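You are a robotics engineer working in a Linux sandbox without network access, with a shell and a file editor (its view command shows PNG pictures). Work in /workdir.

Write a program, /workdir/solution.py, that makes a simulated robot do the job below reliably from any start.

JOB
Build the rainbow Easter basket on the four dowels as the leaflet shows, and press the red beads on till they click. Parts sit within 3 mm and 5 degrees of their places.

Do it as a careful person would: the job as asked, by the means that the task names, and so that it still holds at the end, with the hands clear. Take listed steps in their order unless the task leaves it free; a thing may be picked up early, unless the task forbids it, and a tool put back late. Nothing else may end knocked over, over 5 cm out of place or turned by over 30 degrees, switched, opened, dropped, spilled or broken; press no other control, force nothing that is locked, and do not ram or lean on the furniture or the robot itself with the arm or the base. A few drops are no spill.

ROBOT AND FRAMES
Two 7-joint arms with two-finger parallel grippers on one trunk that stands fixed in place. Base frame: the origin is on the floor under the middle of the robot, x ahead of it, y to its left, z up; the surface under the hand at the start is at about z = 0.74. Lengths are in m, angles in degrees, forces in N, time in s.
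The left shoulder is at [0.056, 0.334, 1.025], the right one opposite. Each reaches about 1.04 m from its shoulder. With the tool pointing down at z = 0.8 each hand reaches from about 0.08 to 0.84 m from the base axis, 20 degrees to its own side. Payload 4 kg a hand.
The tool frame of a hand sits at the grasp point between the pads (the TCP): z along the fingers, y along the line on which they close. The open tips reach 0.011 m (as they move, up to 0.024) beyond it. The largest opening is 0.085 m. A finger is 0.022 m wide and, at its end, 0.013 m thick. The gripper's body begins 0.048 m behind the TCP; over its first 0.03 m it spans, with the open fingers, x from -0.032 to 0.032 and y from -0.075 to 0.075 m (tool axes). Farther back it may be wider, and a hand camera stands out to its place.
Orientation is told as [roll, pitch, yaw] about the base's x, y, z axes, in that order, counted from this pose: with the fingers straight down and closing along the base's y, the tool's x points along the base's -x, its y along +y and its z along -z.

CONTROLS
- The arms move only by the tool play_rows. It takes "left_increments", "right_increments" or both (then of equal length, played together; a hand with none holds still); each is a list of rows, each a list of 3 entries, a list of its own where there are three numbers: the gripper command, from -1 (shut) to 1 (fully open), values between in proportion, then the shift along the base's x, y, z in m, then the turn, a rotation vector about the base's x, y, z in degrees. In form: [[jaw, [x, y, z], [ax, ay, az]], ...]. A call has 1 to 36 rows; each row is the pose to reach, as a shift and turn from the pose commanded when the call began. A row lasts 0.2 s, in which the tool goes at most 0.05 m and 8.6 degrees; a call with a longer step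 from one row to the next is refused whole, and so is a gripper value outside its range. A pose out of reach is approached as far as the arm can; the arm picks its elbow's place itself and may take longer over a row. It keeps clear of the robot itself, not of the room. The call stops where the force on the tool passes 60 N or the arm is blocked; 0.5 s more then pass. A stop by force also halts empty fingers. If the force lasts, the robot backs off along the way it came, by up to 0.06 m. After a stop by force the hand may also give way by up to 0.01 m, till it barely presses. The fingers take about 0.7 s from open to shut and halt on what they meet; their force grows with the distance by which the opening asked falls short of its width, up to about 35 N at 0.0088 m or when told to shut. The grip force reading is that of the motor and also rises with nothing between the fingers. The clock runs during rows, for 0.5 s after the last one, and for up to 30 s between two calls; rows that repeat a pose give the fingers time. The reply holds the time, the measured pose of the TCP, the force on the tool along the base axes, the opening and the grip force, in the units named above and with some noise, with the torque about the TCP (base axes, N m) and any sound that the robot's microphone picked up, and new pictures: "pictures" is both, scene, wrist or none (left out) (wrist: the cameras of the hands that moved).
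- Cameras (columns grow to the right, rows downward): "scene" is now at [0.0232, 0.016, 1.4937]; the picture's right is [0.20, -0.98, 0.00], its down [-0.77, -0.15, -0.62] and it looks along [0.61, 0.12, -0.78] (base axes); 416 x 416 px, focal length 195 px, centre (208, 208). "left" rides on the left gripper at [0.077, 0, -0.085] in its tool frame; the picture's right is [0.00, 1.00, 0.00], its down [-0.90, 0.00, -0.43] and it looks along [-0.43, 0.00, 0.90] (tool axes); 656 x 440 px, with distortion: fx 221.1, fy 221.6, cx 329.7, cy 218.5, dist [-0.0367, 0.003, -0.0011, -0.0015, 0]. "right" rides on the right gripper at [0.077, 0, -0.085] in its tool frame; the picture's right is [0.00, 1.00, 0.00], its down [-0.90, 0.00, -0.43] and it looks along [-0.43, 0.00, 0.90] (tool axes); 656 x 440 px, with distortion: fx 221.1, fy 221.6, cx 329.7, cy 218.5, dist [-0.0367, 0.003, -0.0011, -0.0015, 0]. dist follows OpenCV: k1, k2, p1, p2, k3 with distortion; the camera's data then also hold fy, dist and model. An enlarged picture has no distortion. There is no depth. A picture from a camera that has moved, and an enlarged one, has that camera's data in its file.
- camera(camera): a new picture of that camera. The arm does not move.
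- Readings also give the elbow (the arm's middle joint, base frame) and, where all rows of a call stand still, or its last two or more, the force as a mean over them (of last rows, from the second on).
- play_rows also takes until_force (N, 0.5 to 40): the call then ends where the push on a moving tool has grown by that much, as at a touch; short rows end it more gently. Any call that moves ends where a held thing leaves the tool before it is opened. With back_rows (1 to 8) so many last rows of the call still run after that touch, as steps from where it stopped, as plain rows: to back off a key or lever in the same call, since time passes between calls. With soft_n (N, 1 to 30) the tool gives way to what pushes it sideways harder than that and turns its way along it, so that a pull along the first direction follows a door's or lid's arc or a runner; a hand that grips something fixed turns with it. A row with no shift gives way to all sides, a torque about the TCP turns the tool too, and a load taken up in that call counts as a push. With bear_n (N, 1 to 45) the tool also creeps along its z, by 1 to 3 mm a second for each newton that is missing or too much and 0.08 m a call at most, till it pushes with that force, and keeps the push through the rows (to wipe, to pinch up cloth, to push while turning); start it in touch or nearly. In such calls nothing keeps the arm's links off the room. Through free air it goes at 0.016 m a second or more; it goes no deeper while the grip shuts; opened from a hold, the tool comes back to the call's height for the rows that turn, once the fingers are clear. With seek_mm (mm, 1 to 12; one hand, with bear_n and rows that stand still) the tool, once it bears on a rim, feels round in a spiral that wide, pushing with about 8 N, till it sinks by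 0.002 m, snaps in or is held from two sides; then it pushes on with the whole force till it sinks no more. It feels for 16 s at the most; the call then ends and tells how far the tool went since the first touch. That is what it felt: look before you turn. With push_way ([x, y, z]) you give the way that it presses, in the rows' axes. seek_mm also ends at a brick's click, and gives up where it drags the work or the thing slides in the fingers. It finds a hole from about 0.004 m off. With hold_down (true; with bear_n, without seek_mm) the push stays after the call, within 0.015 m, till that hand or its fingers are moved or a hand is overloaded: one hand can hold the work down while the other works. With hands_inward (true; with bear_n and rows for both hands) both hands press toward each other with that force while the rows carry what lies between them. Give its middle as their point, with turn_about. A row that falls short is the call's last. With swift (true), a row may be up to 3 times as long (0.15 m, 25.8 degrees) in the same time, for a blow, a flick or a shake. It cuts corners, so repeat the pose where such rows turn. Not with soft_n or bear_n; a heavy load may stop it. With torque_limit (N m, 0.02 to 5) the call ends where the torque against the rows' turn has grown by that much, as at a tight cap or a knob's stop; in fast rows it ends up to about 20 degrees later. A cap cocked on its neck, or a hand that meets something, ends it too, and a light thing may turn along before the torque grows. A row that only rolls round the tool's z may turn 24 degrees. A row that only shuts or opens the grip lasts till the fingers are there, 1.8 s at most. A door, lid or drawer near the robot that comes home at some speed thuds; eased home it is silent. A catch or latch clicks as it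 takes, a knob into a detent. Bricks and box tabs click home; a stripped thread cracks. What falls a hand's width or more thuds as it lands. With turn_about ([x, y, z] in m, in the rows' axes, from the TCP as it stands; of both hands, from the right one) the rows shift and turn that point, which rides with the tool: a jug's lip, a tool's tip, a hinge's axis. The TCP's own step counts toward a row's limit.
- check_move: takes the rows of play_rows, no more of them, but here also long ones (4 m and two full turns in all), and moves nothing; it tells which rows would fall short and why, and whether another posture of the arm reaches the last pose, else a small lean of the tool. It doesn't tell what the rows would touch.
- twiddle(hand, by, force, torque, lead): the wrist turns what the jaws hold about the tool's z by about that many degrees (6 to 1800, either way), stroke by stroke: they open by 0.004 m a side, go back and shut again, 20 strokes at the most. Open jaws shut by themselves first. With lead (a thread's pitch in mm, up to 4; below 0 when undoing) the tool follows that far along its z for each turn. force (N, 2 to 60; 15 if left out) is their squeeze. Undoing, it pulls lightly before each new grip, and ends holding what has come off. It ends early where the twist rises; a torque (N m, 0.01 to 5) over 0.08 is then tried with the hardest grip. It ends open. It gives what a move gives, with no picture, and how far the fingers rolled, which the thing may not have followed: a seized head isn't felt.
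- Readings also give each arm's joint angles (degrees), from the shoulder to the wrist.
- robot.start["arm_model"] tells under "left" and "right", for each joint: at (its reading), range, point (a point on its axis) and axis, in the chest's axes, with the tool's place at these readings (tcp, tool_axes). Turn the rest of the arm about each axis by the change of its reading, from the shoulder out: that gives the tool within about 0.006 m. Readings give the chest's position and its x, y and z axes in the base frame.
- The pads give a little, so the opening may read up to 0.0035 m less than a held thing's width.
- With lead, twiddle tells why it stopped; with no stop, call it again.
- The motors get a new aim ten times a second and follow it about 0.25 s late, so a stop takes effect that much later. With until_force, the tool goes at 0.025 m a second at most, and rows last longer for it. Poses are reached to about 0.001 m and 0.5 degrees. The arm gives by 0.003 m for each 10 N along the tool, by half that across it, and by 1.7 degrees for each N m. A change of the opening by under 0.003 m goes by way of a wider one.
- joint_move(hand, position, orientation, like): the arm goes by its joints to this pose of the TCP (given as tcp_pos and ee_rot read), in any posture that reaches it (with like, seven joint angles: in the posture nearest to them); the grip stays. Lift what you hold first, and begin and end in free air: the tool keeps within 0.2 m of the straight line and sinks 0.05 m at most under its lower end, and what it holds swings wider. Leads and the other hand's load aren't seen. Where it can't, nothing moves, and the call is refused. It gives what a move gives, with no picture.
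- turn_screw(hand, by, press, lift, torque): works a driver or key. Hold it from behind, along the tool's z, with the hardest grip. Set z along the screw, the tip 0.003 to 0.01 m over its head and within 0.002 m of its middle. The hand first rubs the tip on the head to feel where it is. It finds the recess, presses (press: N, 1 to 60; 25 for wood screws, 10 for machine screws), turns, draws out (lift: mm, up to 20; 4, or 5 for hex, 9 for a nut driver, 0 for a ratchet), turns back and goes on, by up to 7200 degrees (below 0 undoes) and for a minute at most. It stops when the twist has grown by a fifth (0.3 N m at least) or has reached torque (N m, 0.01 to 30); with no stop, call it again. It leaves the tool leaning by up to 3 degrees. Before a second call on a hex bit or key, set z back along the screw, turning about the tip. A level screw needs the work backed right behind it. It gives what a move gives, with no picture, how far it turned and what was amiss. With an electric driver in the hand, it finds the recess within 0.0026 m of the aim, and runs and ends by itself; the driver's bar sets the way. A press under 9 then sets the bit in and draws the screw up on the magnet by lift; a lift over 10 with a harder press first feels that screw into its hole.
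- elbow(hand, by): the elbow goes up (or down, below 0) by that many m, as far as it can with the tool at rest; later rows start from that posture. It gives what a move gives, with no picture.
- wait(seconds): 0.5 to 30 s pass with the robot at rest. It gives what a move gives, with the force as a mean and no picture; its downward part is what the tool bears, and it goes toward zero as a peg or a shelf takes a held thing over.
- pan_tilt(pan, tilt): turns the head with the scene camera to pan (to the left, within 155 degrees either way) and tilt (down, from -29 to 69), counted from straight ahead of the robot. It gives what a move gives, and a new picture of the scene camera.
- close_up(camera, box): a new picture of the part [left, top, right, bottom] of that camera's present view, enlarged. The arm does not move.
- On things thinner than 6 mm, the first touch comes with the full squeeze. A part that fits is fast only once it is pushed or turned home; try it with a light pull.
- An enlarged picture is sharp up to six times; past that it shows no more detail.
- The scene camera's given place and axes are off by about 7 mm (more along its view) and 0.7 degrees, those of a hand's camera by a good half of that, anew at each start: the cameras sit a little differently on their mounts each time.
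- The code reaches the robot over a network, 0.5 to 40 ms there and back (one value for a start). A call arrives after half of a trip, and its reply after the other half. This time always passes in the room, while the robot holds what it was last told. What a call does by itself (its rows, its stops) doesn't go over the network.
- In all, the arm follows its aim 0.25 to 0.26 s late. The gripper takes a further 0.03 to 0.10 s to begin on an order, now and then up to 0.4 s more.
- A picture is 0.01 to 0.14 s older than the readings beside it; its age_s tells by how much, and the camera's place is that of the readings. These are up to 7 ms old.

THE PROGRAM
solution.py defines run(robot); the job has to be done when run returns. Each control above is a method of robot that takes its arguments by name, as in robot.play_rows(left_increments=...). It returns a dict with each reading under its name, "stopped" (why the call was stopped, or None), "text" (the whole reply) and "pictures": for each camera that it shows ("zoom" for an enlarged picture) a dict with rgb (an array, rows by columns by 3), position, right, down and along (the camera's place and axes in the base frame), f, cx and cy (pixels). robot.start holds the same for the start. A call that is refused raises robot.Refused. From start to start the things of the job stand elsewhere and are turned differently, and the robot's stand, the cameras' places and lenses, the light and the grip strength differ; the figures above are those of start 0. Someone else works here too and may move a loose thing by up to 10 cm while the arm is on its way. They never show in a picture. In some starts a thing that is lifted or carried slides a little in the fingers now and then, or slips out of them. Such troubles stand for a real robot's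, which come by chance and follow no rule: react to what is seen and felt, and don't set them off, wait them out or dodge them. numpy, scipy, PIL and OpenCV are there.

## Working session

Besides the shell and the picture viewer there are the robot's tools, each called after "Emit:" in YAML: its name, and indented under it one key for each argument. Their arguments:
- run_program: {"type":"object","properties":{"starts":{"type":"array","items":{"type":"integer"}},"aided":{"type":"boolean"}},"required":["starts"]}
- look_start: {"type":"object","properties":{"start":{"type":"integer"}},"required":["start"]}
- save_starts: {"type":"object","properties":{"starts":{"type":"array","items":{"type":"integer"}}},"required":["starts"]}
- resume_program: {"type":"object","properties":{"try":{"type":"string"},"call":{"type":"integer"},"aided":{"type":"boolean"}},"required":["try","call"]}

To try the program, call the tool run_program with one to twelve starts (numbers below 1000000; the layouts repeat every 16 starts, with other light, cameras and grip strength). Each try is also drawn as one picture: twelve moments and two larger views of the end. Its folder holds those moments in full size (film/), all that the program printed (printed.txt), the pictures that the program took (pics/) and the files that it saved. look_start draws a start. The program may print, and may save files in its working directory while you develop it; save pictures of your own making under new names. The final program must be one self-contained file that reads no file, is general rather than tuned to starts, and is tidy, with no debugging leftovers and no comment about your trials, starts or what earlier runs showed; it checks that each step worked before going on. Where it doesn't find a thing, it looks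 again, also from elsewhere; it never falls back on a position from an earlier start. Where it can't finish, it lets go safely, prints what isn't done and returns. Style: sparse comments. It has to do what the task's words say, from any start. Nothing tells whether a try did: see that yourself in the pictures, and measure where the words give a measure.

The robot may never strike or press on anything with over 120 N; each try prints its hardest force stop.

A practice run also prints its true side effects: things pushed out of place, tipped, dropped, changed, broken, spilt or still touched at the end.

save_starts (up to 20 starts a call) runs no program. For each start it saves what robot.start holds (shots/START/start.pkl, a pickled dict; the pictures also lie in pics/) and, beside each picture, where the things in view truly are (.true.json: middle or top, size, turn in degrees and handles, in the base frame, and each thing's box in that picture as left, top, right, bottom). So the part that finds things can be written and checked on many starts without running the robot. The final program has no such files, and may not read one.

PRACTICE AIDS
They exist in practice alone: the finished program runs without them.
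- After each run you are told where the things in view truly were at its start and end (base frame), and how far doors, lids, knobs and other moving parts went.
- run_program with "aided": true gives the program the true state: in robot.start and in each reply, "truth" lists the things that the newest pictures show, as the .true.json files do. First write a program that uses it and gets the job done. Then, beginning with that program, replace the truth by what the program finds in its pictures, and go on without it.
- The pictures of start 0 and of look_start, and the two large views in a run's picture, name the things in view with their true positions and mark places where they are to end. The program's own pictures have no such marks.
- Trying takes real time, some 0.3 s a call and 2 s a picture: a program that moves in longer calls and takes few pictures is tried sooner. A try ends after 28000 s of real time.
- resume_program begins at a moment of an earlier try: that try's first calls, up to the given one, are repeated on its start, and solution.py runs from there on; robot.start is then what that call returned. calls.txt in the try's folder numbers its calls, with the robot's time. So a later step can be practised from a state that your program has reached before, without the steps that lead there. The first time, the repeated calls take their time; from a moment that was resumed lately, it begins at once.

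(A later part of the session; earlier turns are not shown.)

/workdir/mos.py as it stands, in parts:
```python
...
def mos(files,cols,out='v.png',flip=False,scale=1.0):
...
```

```bash
cd /workdir && cat dev/collect.py && cat dev/cal0.py && cat mos.py ortho.py && head -50 lay.txt
```

```text
import pickle,time
LOG=[]
def proj(p,P):
    R=np.array([p['right'],p['down'],p['along']]); c=(P-np.array(p['position']))@R.T
    return np.stack([p['f']*c[...,0]/c[...,2]+p['cx'],p['f']*c[...,1]/c[...,2]+p['cy']],-1)
def run(robot):
    arms={s:Arm(robot,s) for s in ('left','right')}
    truth=robot.start['truth']
    def pic(a,tag,pts=None,**kw):
        if pts is None: r=robot.camera(camera=a.side)
        else:
            c=place(inverse(a.T),pts); p=dict(position=[.077,0,-.084],right=[0,1,0],down=[-.903,0,-.43],along=[-.43,0,.903],f=221,cx=329,cy=218)
            uv=proj(p,c); lo=np.clip(uv.min(0)-20,0,[616,400]); hi=np.clip(uv.max(0)+20,lo+40,[656,440])
            r=robot.close_up(camera=a.side,box=[*map(int,lo),*map(int,hi)])
        p=dict(list(r['pictures'].values())[0]); LOG.append(dict(pic=p,tag=tag,side=a.side,T=a.T.copy(),width=a.width,truth=r.get('truth'),**kw))
    def goto(a,T,h=0.9):
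        ok=a.travel(T,h)
        if not ok: print('FAIL',a.side,np.round(T[:3,3],3),a.position,a.joints,a.text.split('head pan')[1])
    def view(a,P,off,yaw,lean=(0,0,0)):
        R=tool_axes(yaw,lean); goto(a,a.leaned(pose(P-R@off,R),P))
    def park(a):
        p=a.shoulder+turn(a.sign*45*UP)@[0.42,0,0.0]; goto(a,pose(p,tool_axes(a.easy_yaw(p)-a.sign*90)),1.0)
    B=np.array([t for t in truth if 'base' in t['name']][0]['centre']); B[2]=0.7675
    park(arms['right'])
    for a in arms.values():
        t0=time.time()
        e=a.easy_yaw(B)
        for tw,off,lean in ((-100,(.03,.06,.15),(0,0)),(-50,(.04,-.07,.17),(22,0)),(0,(.03,0,.15),(0,-22)),(50,(.04,.07,.17),(-22,0)),(100,(.03,-.06,.15),(0,0))):
            view(a,B,np.array(off),e+a.sign*tw,turn((e-180*a.sign)*UP)@[*lean,0]); pic(a,'cal')
        for dx in (0.22,0.0):
            P=B+[dx,a.sign*.25,-.02]; view(a,P,np.array([.04,0,.24]),180); pic(a,'survey')
        mine=[t for t in truth if 'base' not in t['name'] and min(arms.values(),key=lambda b:abs(b.polar(np.array(t['centre']))[0]-.45)) is a]
        odd=[t for t in mine if t['foot_top_z'][0]<.745 or 'hoop' in t['name']]
        rest=[t for t in mine if t not in odd]
        for t in odd+rest[-3:]:
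            P=np.array(t['centre']); e=a.easy_yaw(P); yaw=e+wrap(t['yaw']-e,180)
            h=0.17 if 'hoop' in t['name'] else 0.125
            pts=place(level(P,t['yaw']),np.array(list(itertools.product(*[(-s/2-.01,s/2+.01) for s in t['size']]))))
            for dy in (.07,-.02):
                view(a,P,np.array([.05,dy,h]),yaw); pic(a,'look',pts,thing=t)
        park(a); print(a.side,time.time()-t0)
    pickle.dump(LOG,open('log.pkl','wb'))
import sys; sys.path.insert(0,'/workdir')
import pickle,numpy as np,cv2
from scipy.optimize import least_squares
from scipy.spatial.transform import Rotation as Rot
from scipy.ndimage import map_coordinates
np.set_printoptions(suppress=True,linewidth=200,precision=3)
L=pickle.load(open('runs/004_start0/log.pkl','rb'))
def cam(p,e):
    Rc=np.array([p['right'],p['down'],p['along']]).T
    Rc=Rot.from_matrix(Rc).as_matrix()
    return p['position']+Rc@e[:3], Rc@Rot.from_rotvec(e[3:6]).as_matrix()
def proj(p,P,e):
    o,R=cam(p,e); c=(P-o)@R
    x=c[...,0]/c[...,2]; y=c[...,1]/c[...,2]
    if 'dist' in p:
        k1,k2,p1,p2,k3=p['dist']; r2=x*x+y*y; k=1+k1*r2+k2*r2*r2+k3*r2**3
        x,y=x*k+2*p1*x*y+p2*(r2+2*x*x), y*k+p1*(r2+2*y*y)+2*p2*x*y
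    return np.stack([p['f']*x+p['cx']+PP[0],p.get('fy',p['f'])*y+p['cy']+PP[1]],-1)
PP=[0,0]
def square(b,h):
    t=np.linspace(-.85,.85,15)*h; c,s=np.cos(b[3]),np.sin(b[3]); R=np.array([[c,-s,0],[s,c,0],[0,0,1]])
    P=[];N=[]
    for n in ([1,0,0],[0,1,0],[-1,0,0],[0,-1,0]):
        n=np.array(n,float); d=np.array([-n[1],n[0],0]); P+=[n*h+d*u for u in t]; N+=[n]*len(t)
    P=np.array(P);N=np.array(N); return P@R.T+b[:3], np.cross([0,0,1],N)@R.T, N@R.T
def meas(p,b,h,e,rng):
    P,T,N=square(b,h); uv=proj(p,P,e); t=proj(p,P+T*1e-4,e)-uv; n=np.c_[t[:,1],-t[:,0]]; n/=np.linalg.norm(n,axis=1)[:,None]
    n*=np.sign(((proj(p,P+N*1e-4,e)-uv)*n).sum(1))[:,None]
    s=np.arange(-rng,rng+.01,.25); q=uv[:,None]+s[None,:,None]*n[:,None]
    im=p['rgb'].astype(float); g=im[...,0]+im[...,2]
    v=map_coordinates(g,[q[...,1],q[...,0]],order=1); d=v[:,6:]-v[:,:-6]; k=d.argmax(1)+3
    out=[]
    for i in range(len(P)):
        lo,hi=max(k[i]-10,0),min(k[i]+10,len(s)-1); w=v[i,lo:hi+1]; f=(w-w[0])/(w[-1]-w[0])
        out.append(s[hi]-np.trapezoid(f,dx=.25))
    return uv+np.array(out)[:,None]*n,n
for name,idx in (('raw',range(0,14,2)),('zoom',range(1,14,2))):
  for pp in (0,-0.5):
    PP[:]=pp,pp
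    x=np.r_[np.zeros(6),0.505,0.126,0.766,0,0.045]
    for rng in (20,8,4,4):
        M=[meas(L[i],x[6:10],x[10],x[:6],rng) for i in idx]
        f=lambda x:np.concatenate([((proj(L[i],square(x[6:10],x[10])[0],x[:6])-m)*n).sum(1) for i,(m,n) in zip(idx,M)])
        r=least_squares(f,x,loss='soft_l1',f_scale=.5,x_scale='jac'); x=r.x
    print(name,pp,'cam mm',x[:3]*1e3,'deg',np.degrees(x[3:6]),'base',x[6:9]*1e3,np.degrees(x[9]),x[10]*1e3,'rms',r.fun.reshape(len(idx),-1).std(1))
    print(r.fun.reshape(len(idx),4,-1).mean(2))
pickle.dump(x,open('dev/x.pkl','wb'))
import cv2,sys,numpy as np
def mos(files,cols,out='v.png',flip=False,scale=1.0):
    ims=[cv2.imread(f) if isinstance(f,str) else f for f in files]
    if flip: ims=[i[::-1,::-1] for i in ims]
    h=max(i.shape[0] for i in ims); w=max(i.shape[1] for i in ims)
    rows=(len(ims)+cols-1)//cols
    M=np.zeros((rows*h,cols*w,3),np.uint8)
    for k,i in enumerate(ims):
        M[k//cols*h:k//cols*h+i.shape[0],k%cols*w:k%cols*w+i.shape[1]]=i
    if scale!=1: M=cv2.resize(M,None,fx=scale,fy=scale,interpolation=cv2.INTER_AREA)
    cv2.imwrite(out,M)
if __name__=='__main__':
    mos(sys.argv[4:],int(sys.argv[1]),flip=sys.argv[2]=='1',scale=float(sys.argv[3]))
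import pickle,numpy as np,cv2,json
from mos import mos
def proj(p,P):
    R=np.array([p['right'],p['down'],p['along']]); c=(P-np.array(p['position']))@R.T
    x=c[...,0]/c[...,2]; y=c[...,1]/c[...,2]
    if 'dist' in p:
        k1,k2,p1,p2,k3=p['dist']; r2=x*x+y*y; k=1+k1*r2+k2*r2*r2+k3*r2**3
        x,y=x*k+2*p1*x*y+p2*(r2+2*x*x), y*k+p1*(r2+2*y*y)+2*p2*x*y
    return np.stack([p['f']*x+p['cx'],p.get('fy',p['f'])*y+p['cy']],-1)
if __name__=='__main__':
  for g in range(2):
    ims=[]
    for s in range(g*8,g*8+8):
        d=pickle.load(open(f'shots/{s}/start.pkl','rb'))
        b=[t for t in json.load(open(f'shots/{s}/pics/000_scene.true.json'))['things'] if 'base' in t['name']][0]['centre']
        xs=b[0]+0.42-np.arange(0,0.62,0.00133); ys=b[1]+0.55-np.arange(0,1.1,0.00133)
        P=np.stack(np.broadcast_arrays(xs[:,None],ys[None,:],0.748),-1)
        o=[]
        for c in('left','right'):
            p=d['pictures'][c]; uv=proj(p,P).astype(np.float32)
            o.append(cv2.remap(p['rgb'][...,::-1],uv[...,0],uv[...,1],cv2.INTER_CUBIC))
        w=len(ys)//2
        im=np.hstack([o[0][:,:w],o[1][:,w:]]).copy()
        cv2.putText(im,str(s),(5,30),0,1,(0,255,255),2)
        ims.append(im)
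    mos(ims,2,f'o{g}.png')
start 0 [0.4739, 0.3349, 1.0969] [0.4522, -0.0832, 1.0735] [0.0, -0.1, 0.0] [0.0, 0.0, 0.0] [11.4, 51.3] [0.0, -0.0, 1.0247]
    basket hoop [0.712, 0.114, 0.792] [0.14, 0.128, 0.089] -69.0 0 [0.748, 0.837] {}
    basket slat [0.466, 0.321, 0.752] [0.14, 0.018, 0.009] 58.0 0 [0.748, 0.757] {}
    basket slat [0.467, 0.527, 0.752] [0.14, 0.018, 0.009] -147.0 0 [0.748, 0.757] {}
    basket slat [0.509, -0.284, 0.752] [0.14, 0.018, 0.009] -3.0 0 [0.748, 0.757] {}
    basket slat [0.542, -0.034, 0.752] [0.14, 0.018, 0.009] -59.0 0 [0.748, 0.757] {}
    basket slat [0.555, 0.326, 0.752] [0.14, 0.018, 0.009] -88.0 0 [0.748, 0.757] {}
    basket slat [0.611, -0.074, 0.752] [0.14, 0.018, 0.009] -92.0 0 [0.748, 0.757] {}
    basket slat [0.638, 0.519, 0.752] [0.14, 0.018, 0.009] 19.0 0 [0.748, 0.757] {}
    basket slat [0.65, 0.401, 0.752] [0.14, 0.018, 0.009] -97.0 0 [0.748, 0.757] {}
    basket slat [0.657, 0.242, 0.752] [0.14, 0.018, 0.009] -171.0 0 [0.748, 0.757] {}
    basket slat [0.664, -0.252, 0.752] [0.14, 0.018, 0.009] 53.0 0 [0.748, 0.757] {}
    basket slat [0.665, -0.073, 0.752] [0.14, 0.018, 0.009] -90.0 0 [0.748, 0.757] {}
    basket slat [0.719, -0.073, 0.752] [0.14, 0.018, 0.009] -88.0 0 [0.748, 0.757] {}
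    dowel base [0.505, 0.126, 0.794] [0.15, 0.15, 0.091] -90.0 0 [0.748, 0.839] {}
    wooden bead [0.605, 0.335, 0.757] [0.021, 0.021, 0.018] -150.0 0 [0.748, 0.766] {}
    wooden bead [0.692, 0.433, 0.757] [0.021, 0.021, 0.018] 69.0 0 [0.748, 0.766] {}
start 1 [0.4807, 0.2533, 1.0427] [0.4446, -0.1175, 1.0503] [0.0, 0.0, 0.1] [0.0, 0.0, 0.0] [10.5, 56.6] [0.0, 0.0002, 1.0247]
    basket hoop [0.625, 0.075, 0.792] [0.14, 0.128, 0.089] -90.0 0 [0.748, 0.837] {}
    basket slat [0.348, -0.085, 0.749] [0.14, 0.018, 0.009] 88.0 90 [0.74, 0.758] {}
    basket slat [0.404, 0.251, 0.752] [0.14, 0.018, 0.009] -81.0 0 [0.748, 0.757] {}
    basket slat [0.407, 0.465, 0.752] [0.14, 0.018, 0.009] -125.0 0 [0.748, 0.757] {}
    basket slat [0.433, -0.195, 0.752] [0.14, 0.018, 0.009] 10.0 0 [0.748, 0.757] {}
    basket slat [0.449, 0.275, 0.752] [0.14, 0.018, 0.009] -90.0 0 [0.748, 0.757] {}
    basket slat [0.488, 0.254, 0.752] [0.14, 0.018, 0.009] 89.0 0 [0.748, 0.757] {}
    basket slat [0.542, -0.325, 0.752] [0.14, 0.018, 0.009] -6.0 0 [0.748, 0.757] {}
    basket slat [0.557, -0.125, 0.752] [0.14, 0.018, 0.009] -92.0 0 [0.748, 0.757] {}
    basket slat [0.557, 0.275, 0.752] [0.14, 0.018, 0.009] -92.0 0 [0.748, 0.757] {}
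    basket slat [0.666, 0.299, 0.752] [0.14, 0.018, 0.009] -84.0 0 [0.748, 0.757] {}
    basket slat [0.692, -0.097, 0.752] [0.14, 0.018, 0.009] 77.0 0 [0.748, 0.757] {}
    basket slat [0.735, 0.069, 0.744] [0.14, 0.018, 0.009] 94.0 0 [0.74, 0.749] {}
    dowel base [0.452, 0.075, 0.794] [0.15, 0.15, 0.091] -90.0 0 [0.748, 0.839] {}
    wooden bead [0.546, 0.476, 0.757] [0.021, 0.021, 0.018] 89.0 0 [0.748, 0.766] {}
    wooden bead [0.716, 0.207, 0.749] [0.021, 0.021, 0.018] -16.0 0 [0.74, 0.758] {}
start 2 [0.4531, 0.3005, 1.0279] [0.4284, -0.1673, 1.0697] [0.0, -0.1, 0.1] [0.0, 0.0, 0.0] [6.0, 60.7] [0.0001, -0.0001, 1.0247]
    basket hoop [0.483, 0.038, 0.792] [0.14, 0.128, 0.089] -4.0 0 [0.748, 0.837] {}
    basket slat [0.195, 0.306, 0.744] [0.14, 0.018, 0.009] 92.0 0 [0.74, 0.749] {}
    basket slat [0.245, -0.125, 0.752] [0.14, 0.018, 0.009] -92.0 0 [0.748, 0.757] {}
    basket slat [0.286, 0.395, 0.752] [0.14, 0.018, 0.009] -128.0 0 [0.748, 0.757] {}
    basket slat [0.299, -0.125, 0.752] [0.14, 0.018, 0.009] -90.0 0 [0.748, 0.757] {}
    basket slat [0.366, -0.223, 0.752] [0.14, 0.018, 0.009] 74.0 0 [0.748, 0.757] {}
    basket slat [0.407, 0.308, 0.752] [0.14, 0.018, 0.009] -78.0 0 [0.748, 0.757] {}
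    basket slat [0.408, 0.449, 0.752] [0.14, 0.018, 0.009] -135.0 0 [0.748, 0.757] {}
    basket slat [0.422, -0.263, 0.752] [0.14, 0.018, 0.009] -91.0 0 [0.748, 0.757] {}
    basket slat [0.498, 0.334, 0.752] [0.14, 0.018, 0.009] 84.0 0 [0.748, 0.757] {}
    basket slat [0.564, -0.212, 0.751] [0.14, 0.018, 0.009] 34.0 6 [0.74, 0.762] {}
    basket slat [0.564, 0.298, 0.744] [0.14, 0.018, 0.009] -89.0 0 [0.74, 0.749] {}
    basket slat [0.581, -0.005, 0.744] [0.14, 0.018, 0.009] -88.0 0 [0.74, 0.749] {}
    dowel base [0.302, 0.075, 0.794] [0.15, 0.15, 0.091] -90.0 0 [0.748, 0.839] {}
    wooden bead [0.304, 0.297, 0.757] [0.021, 0.021, 0.018] -49.0 0 [0.748, 0.766] {}
```

View /workdir/o0.png

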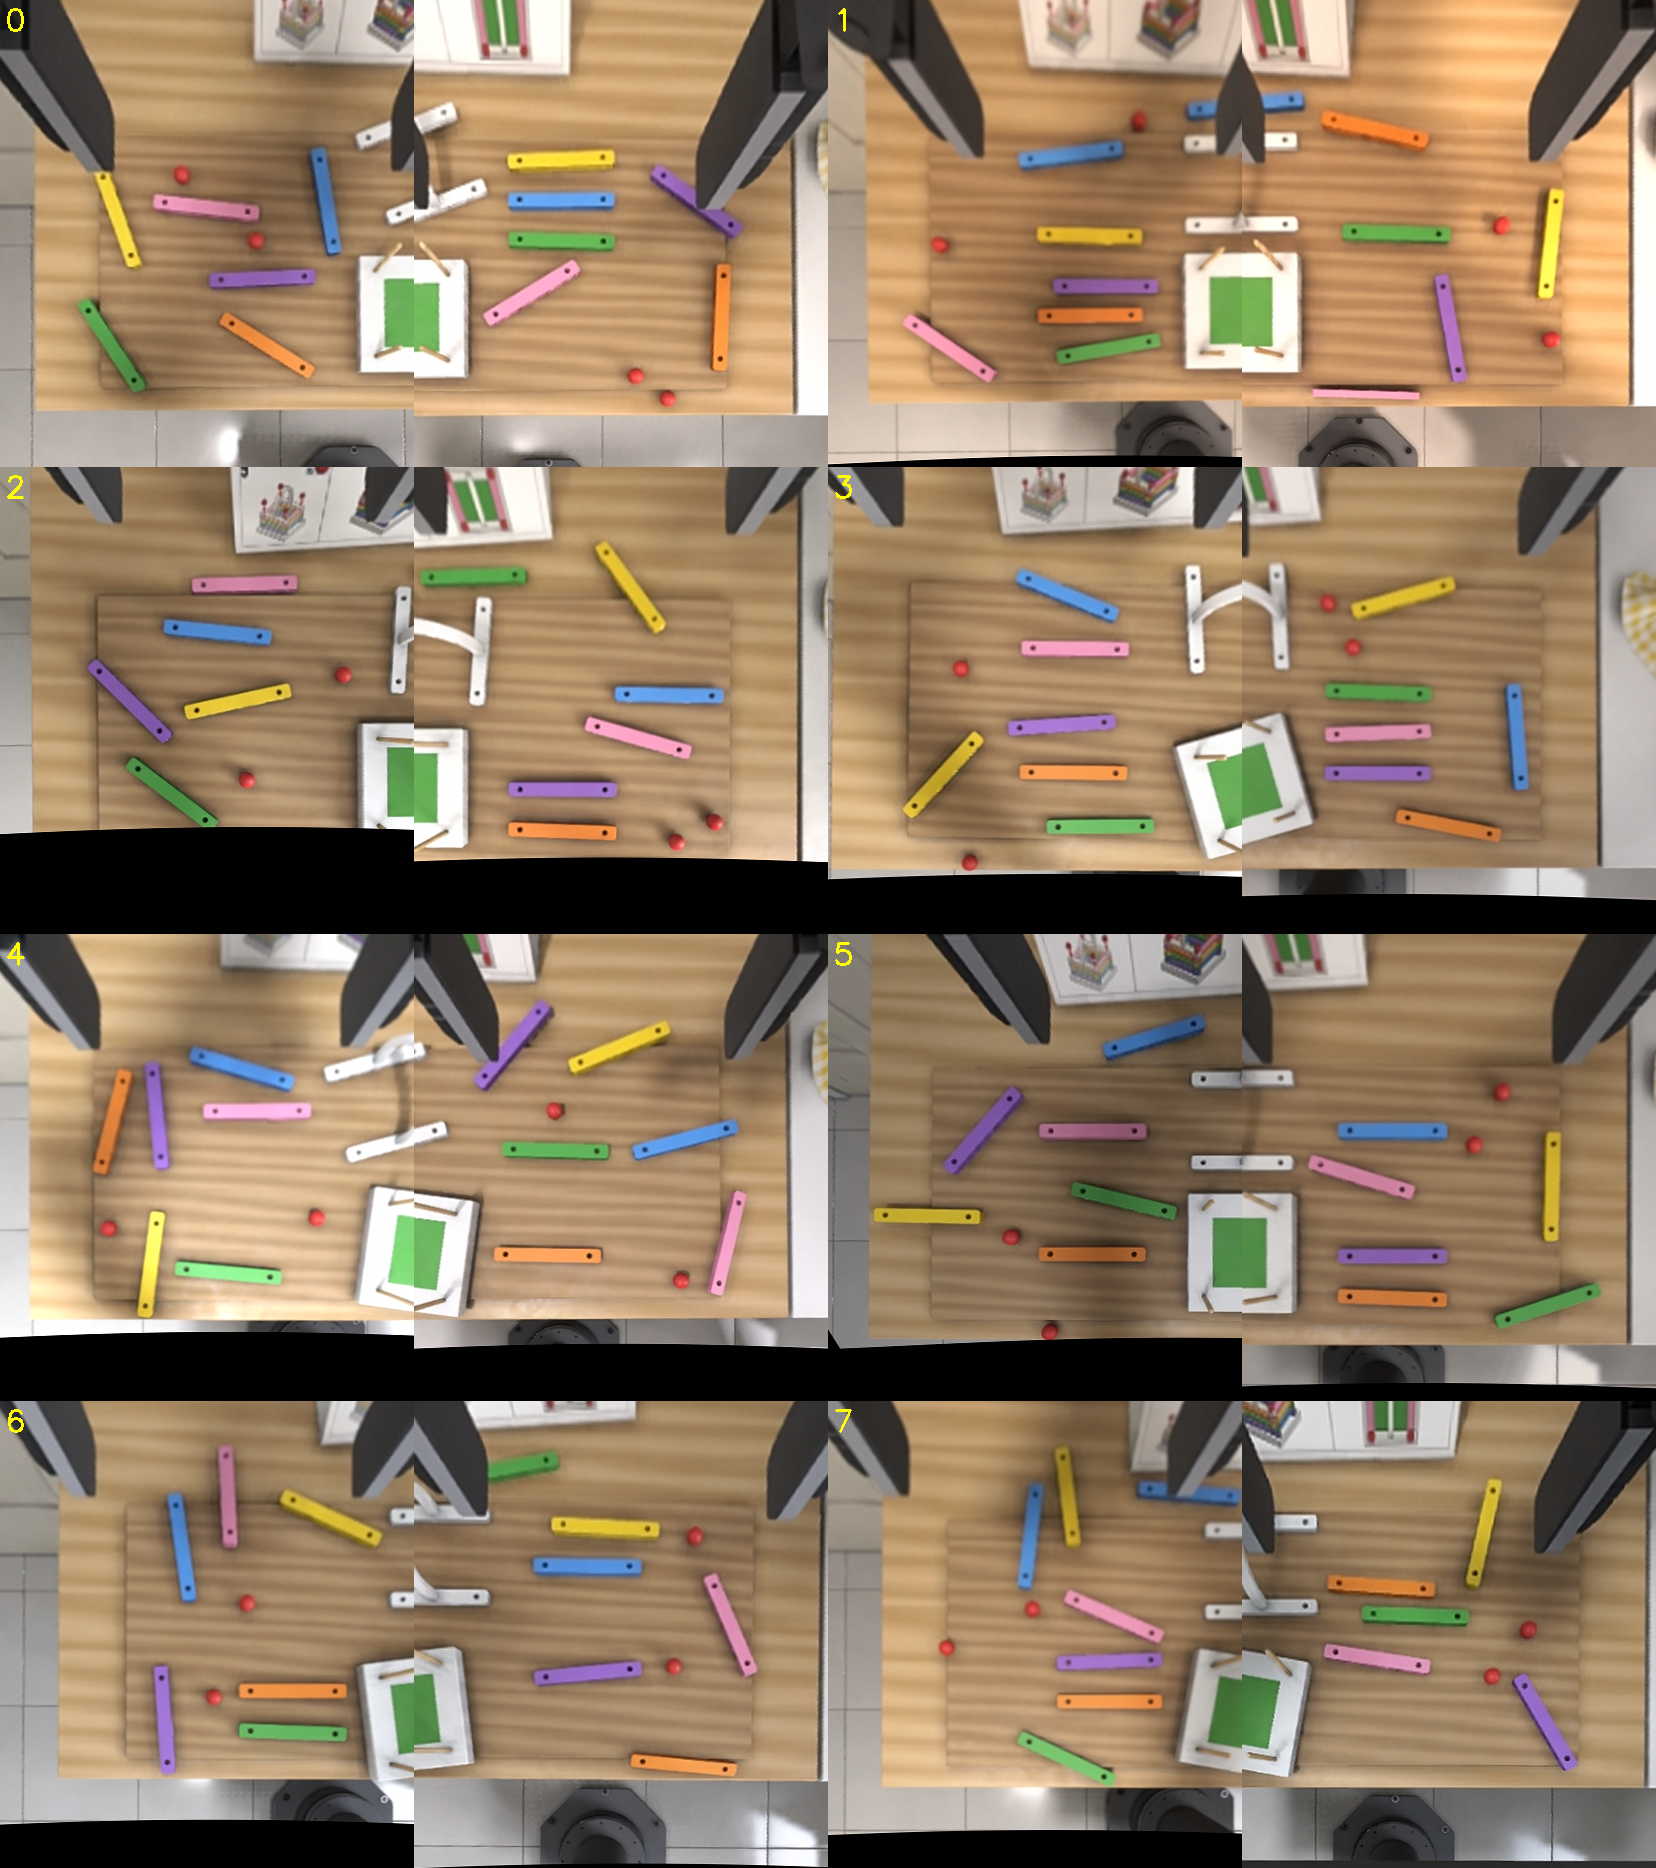

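View /workdir/o1.png

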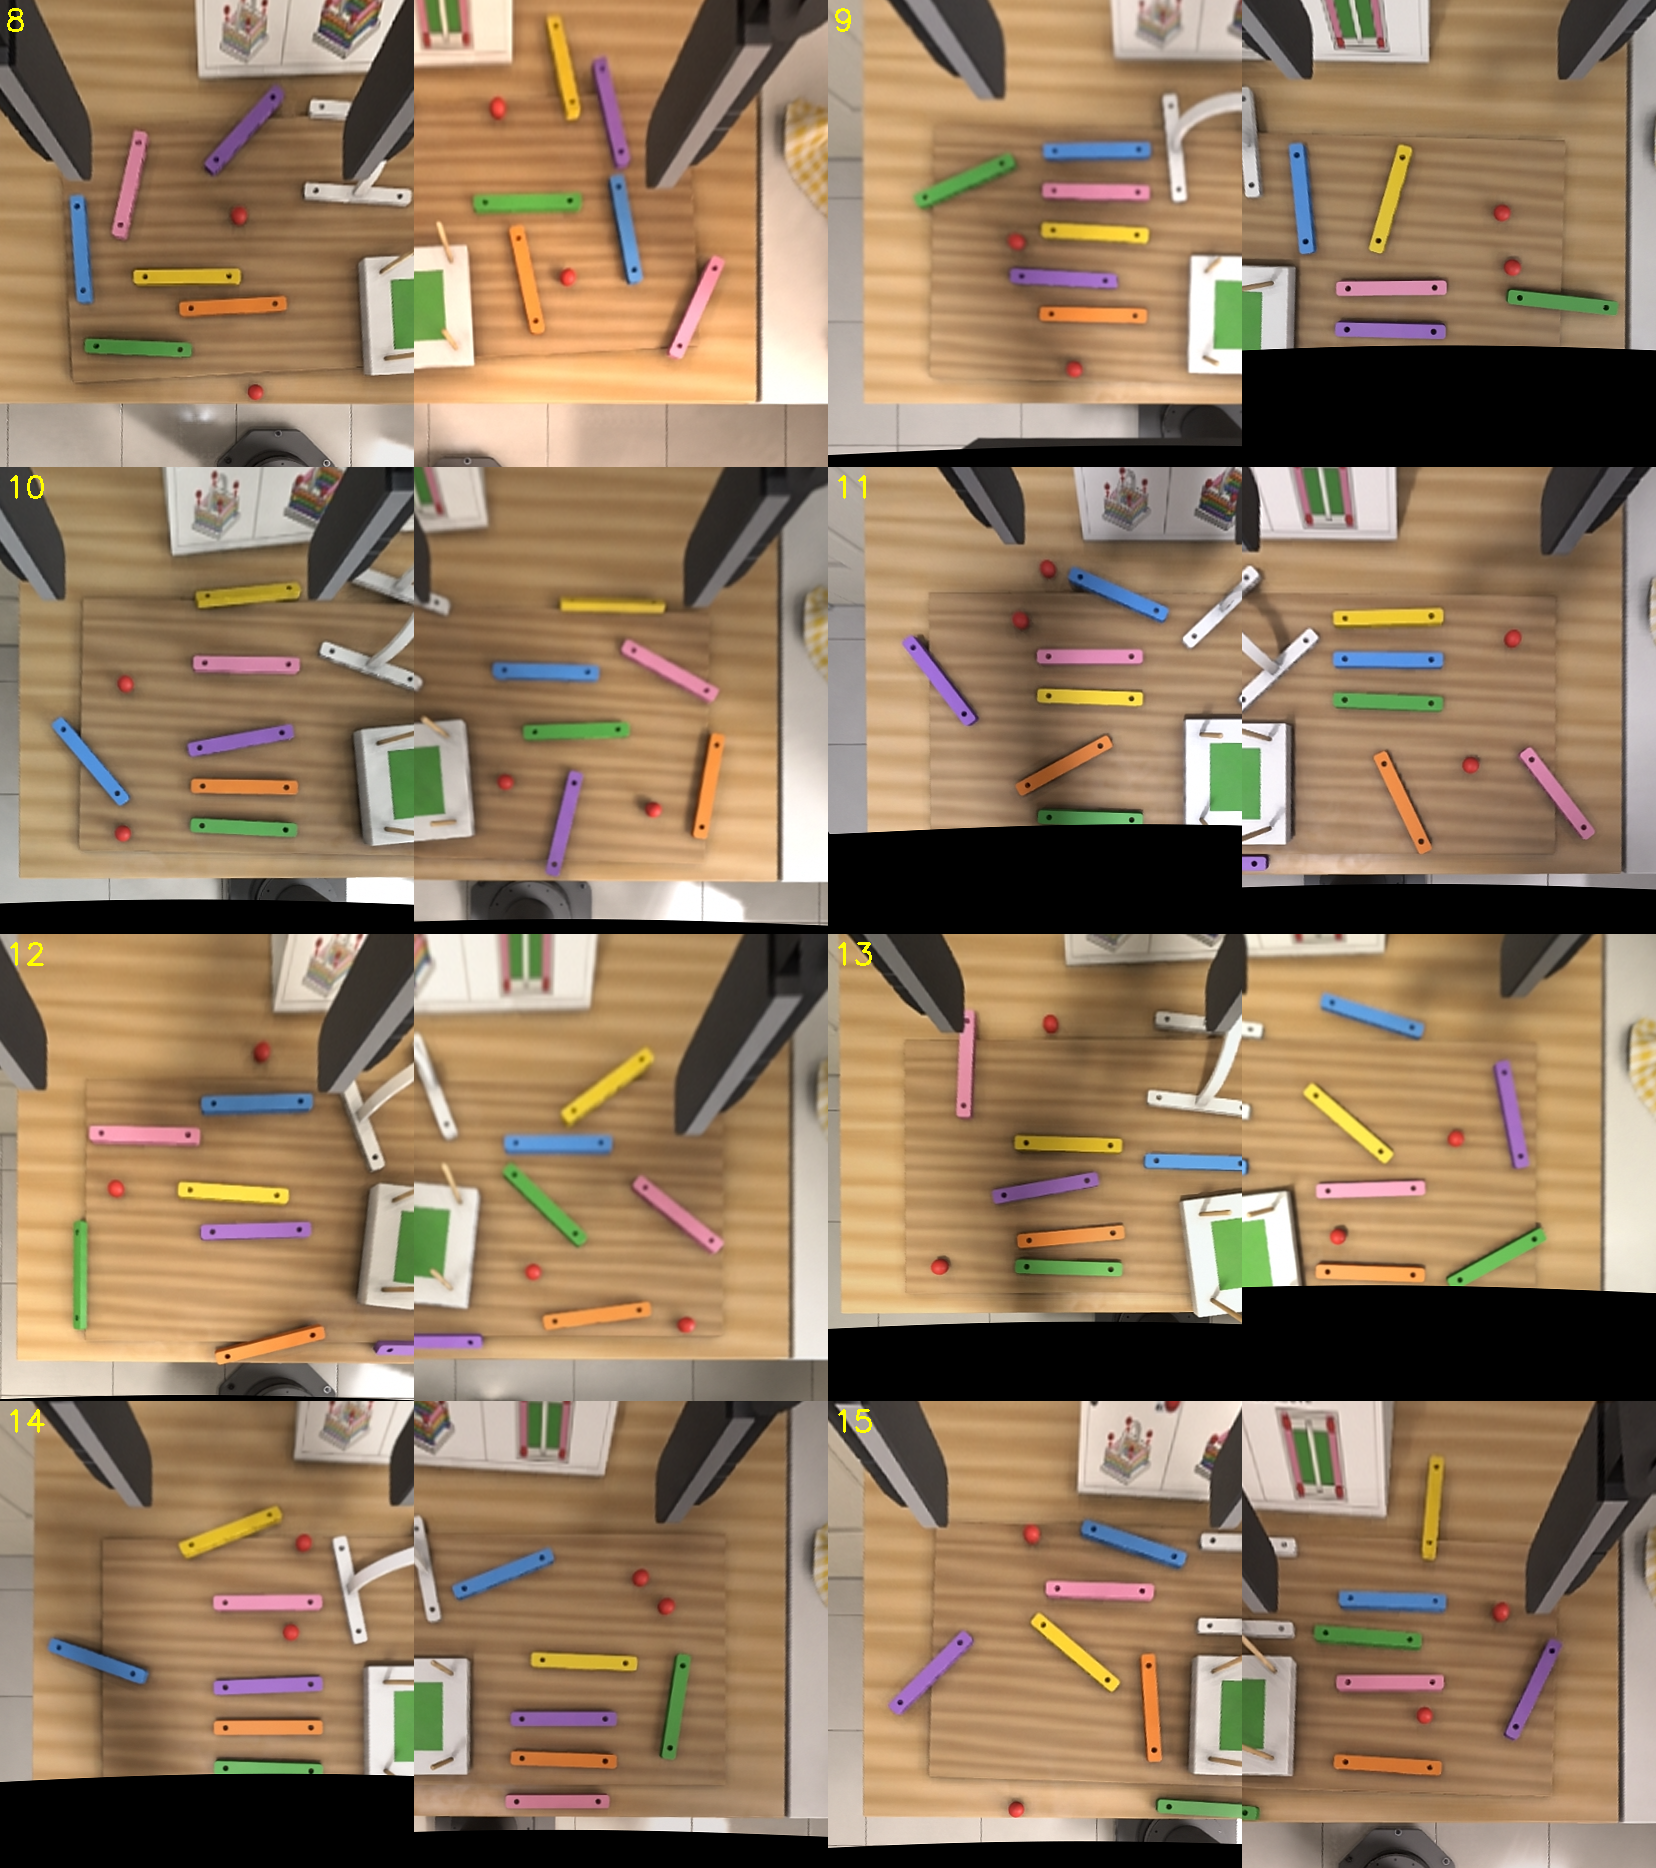

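```bash
cd /workdir && cat > dev/show.py <<'E'
import sys; sys.path.insert(0,'/workdir')
import pickle,numpy as np,cv2
from mos import mos
f,tag=sys.argv[1],sys.argv[2]
L=pickle.load(open(f,'rb'))
ims=[]
for i,e in enumerate(L):
    if e['tag'] in tag.split(','):
        im=e['pic']['rgb'][...,::-1].copy(); cv2.putText(im,str(i),(5,30),0,1,(0,255,255),2); ims.append(im)
mos(ims,int(sys.argv[3]),scale=float(sys.argv[4]))
print(len(ims))
E
python dev/show.py runs/009_start28/log.pkl cal,survey 4 0.7; cp v.png v1.png; python dev/show.py runs/009_start28/log.pkl look 5 0.55; python - <<'E'
import pickle
L=pickle.load(open('/workdir/runs/009_start28/log.pkl','rb'))
print(L[7]['thing']); print({k:v for k,v in L[7]['pic'].items() if k!='rgb'});print({k:v for k,v in L[0]['pic'].items() if k!='rgb'})
E
```

```text
14
22
{'name': 'basket slat', 'centre': [0.404, 0.045, 0.749], 'size': [0.14, 0.018, 0.009], 'yaw': -90.0, 'tilt': 36, 'foot_top_z': [0.74, 0.758]}
{'position': array([0.4757, 0.0206, 0.9592]), 'right': array([-1.    , -0.0059, -0.0038]), 'down': array([-0.0069,  0.9044,  0.4266]), 'along': array([ 9.000e-04,  4.266e-01, -9.044e-01]), 'f': 386.8, 'cx': 167.0, 'cy': 387.3, 'age_s': 0.056}
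{'position': array([ 0.5433, -0.0155,  1.002 ]), 'right': array([-0.7664,  0.6424,  0.0031]), 'down': array([0.5813, 0.6915, 0.4289]), 'along': array([ 0.2733,  0.3305, -0.9034]), 'f': 221.1, 'cx': 329.7, 'cy': 218.5, 'fy': 221.6, 'dist': array([-0.0367,  0.003 , -0.0011, -0.0015,  0.    ]), 'model': 'radial', 'age_s': 0.051}
```

View /workdir/v1.png

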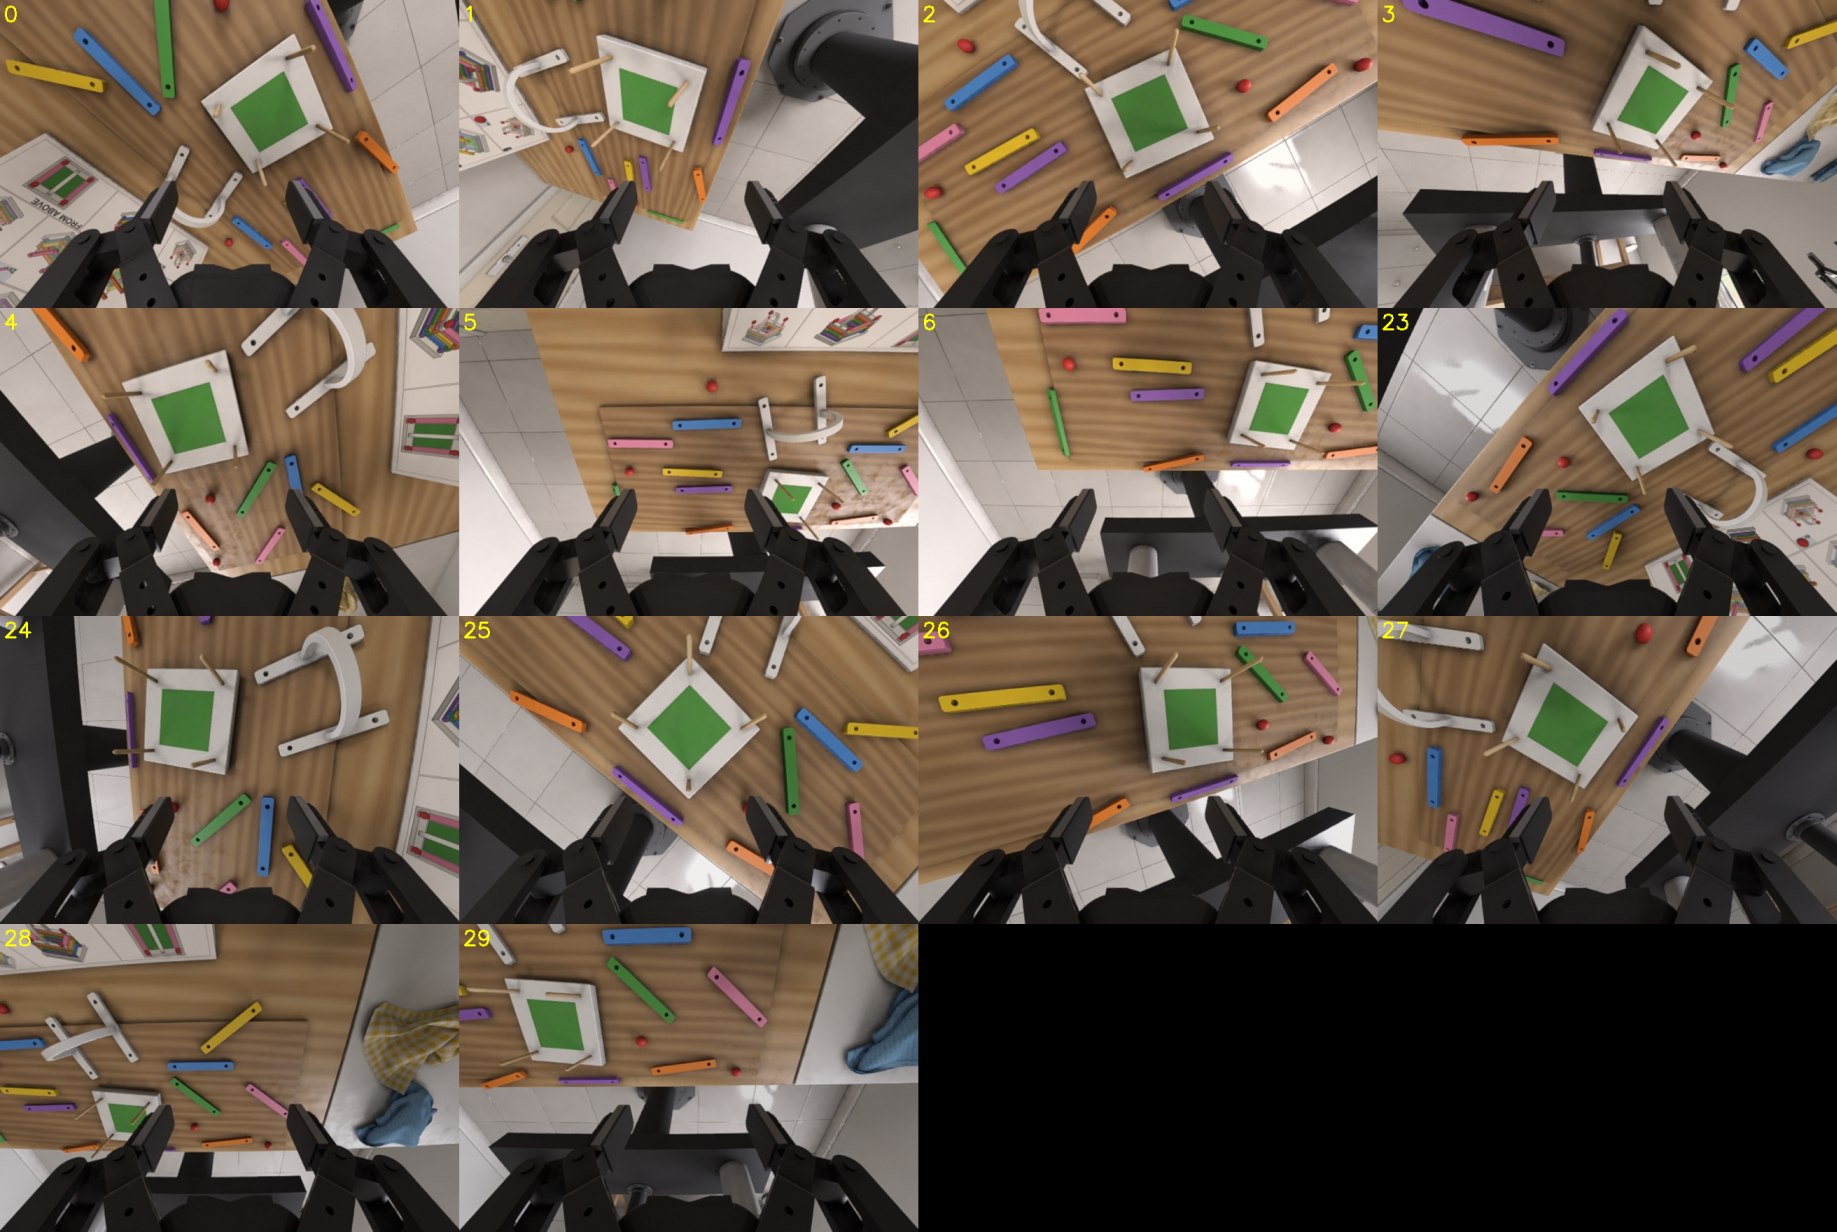

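View /workdir/v.png

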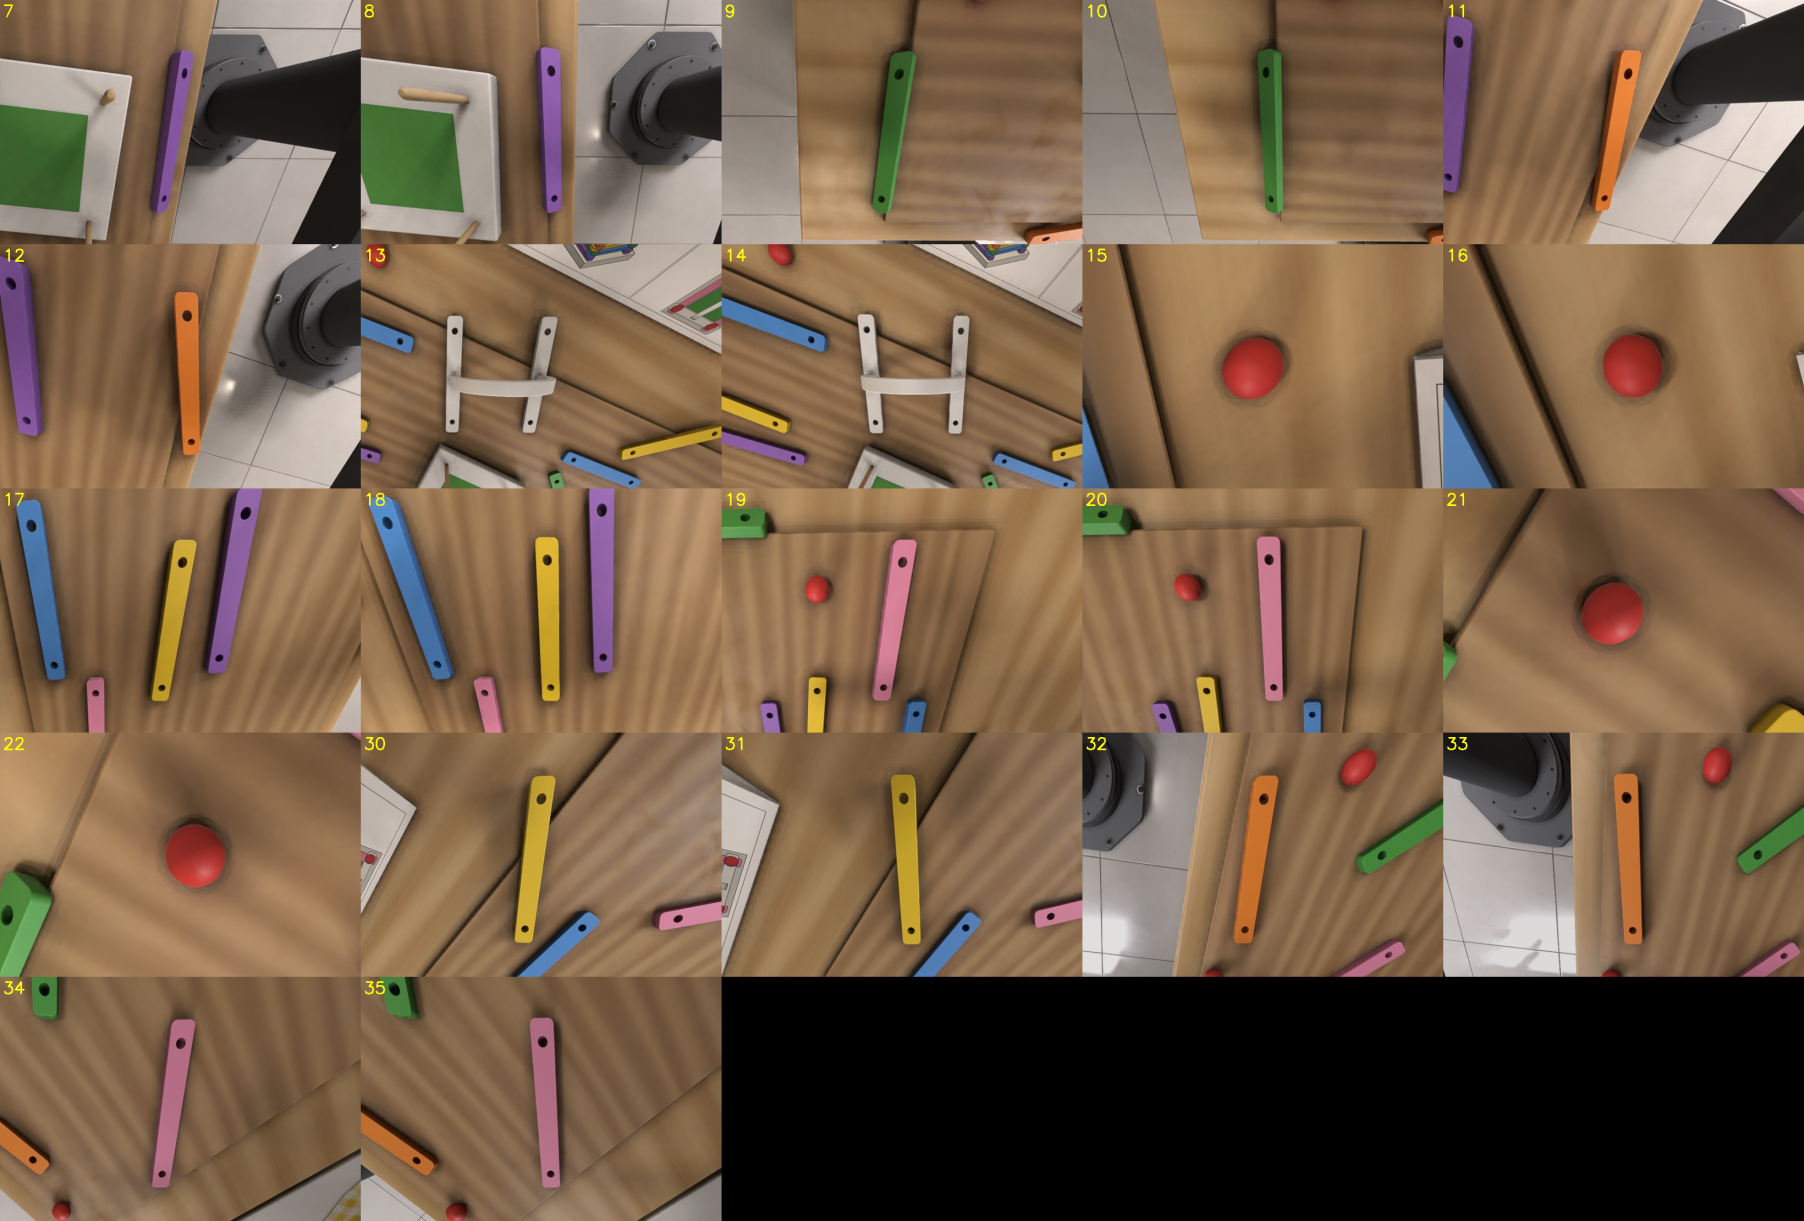

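```bash
cd /workdir && python - <<'E'
import pickle,cv2,numpy as np
from mos import mos
L=pickle.load(open('runs/006_start0/log.pkl','rb'))
print([(i,e['tag']) for i,e in enumerate(L)])
M=pickle.load(open('runs/009_start28/log.pkl','rb'))
ims=[L[i]['rgb'][...,::-1] for i in (0,1,5,6,7,13,14,15,16)]
mos(ims,3)
E
```

```text
[(0, ''), (1, 'side'), (2, 'truth'), (3, 'gripped'), (4, 'held'), (5, 'heldz'), (6, 'heldz'), (7, 'over'), (8, 'overz'), (9, 'seated'), (10, 'truth'), (11, 'truth'), (12, 'truth'), (13, 'bead'), (14, 'beadz'), (15, ''), (16, ''), (17, 'beadover'), (18, 'pressed'), (19, 'truth')]
```

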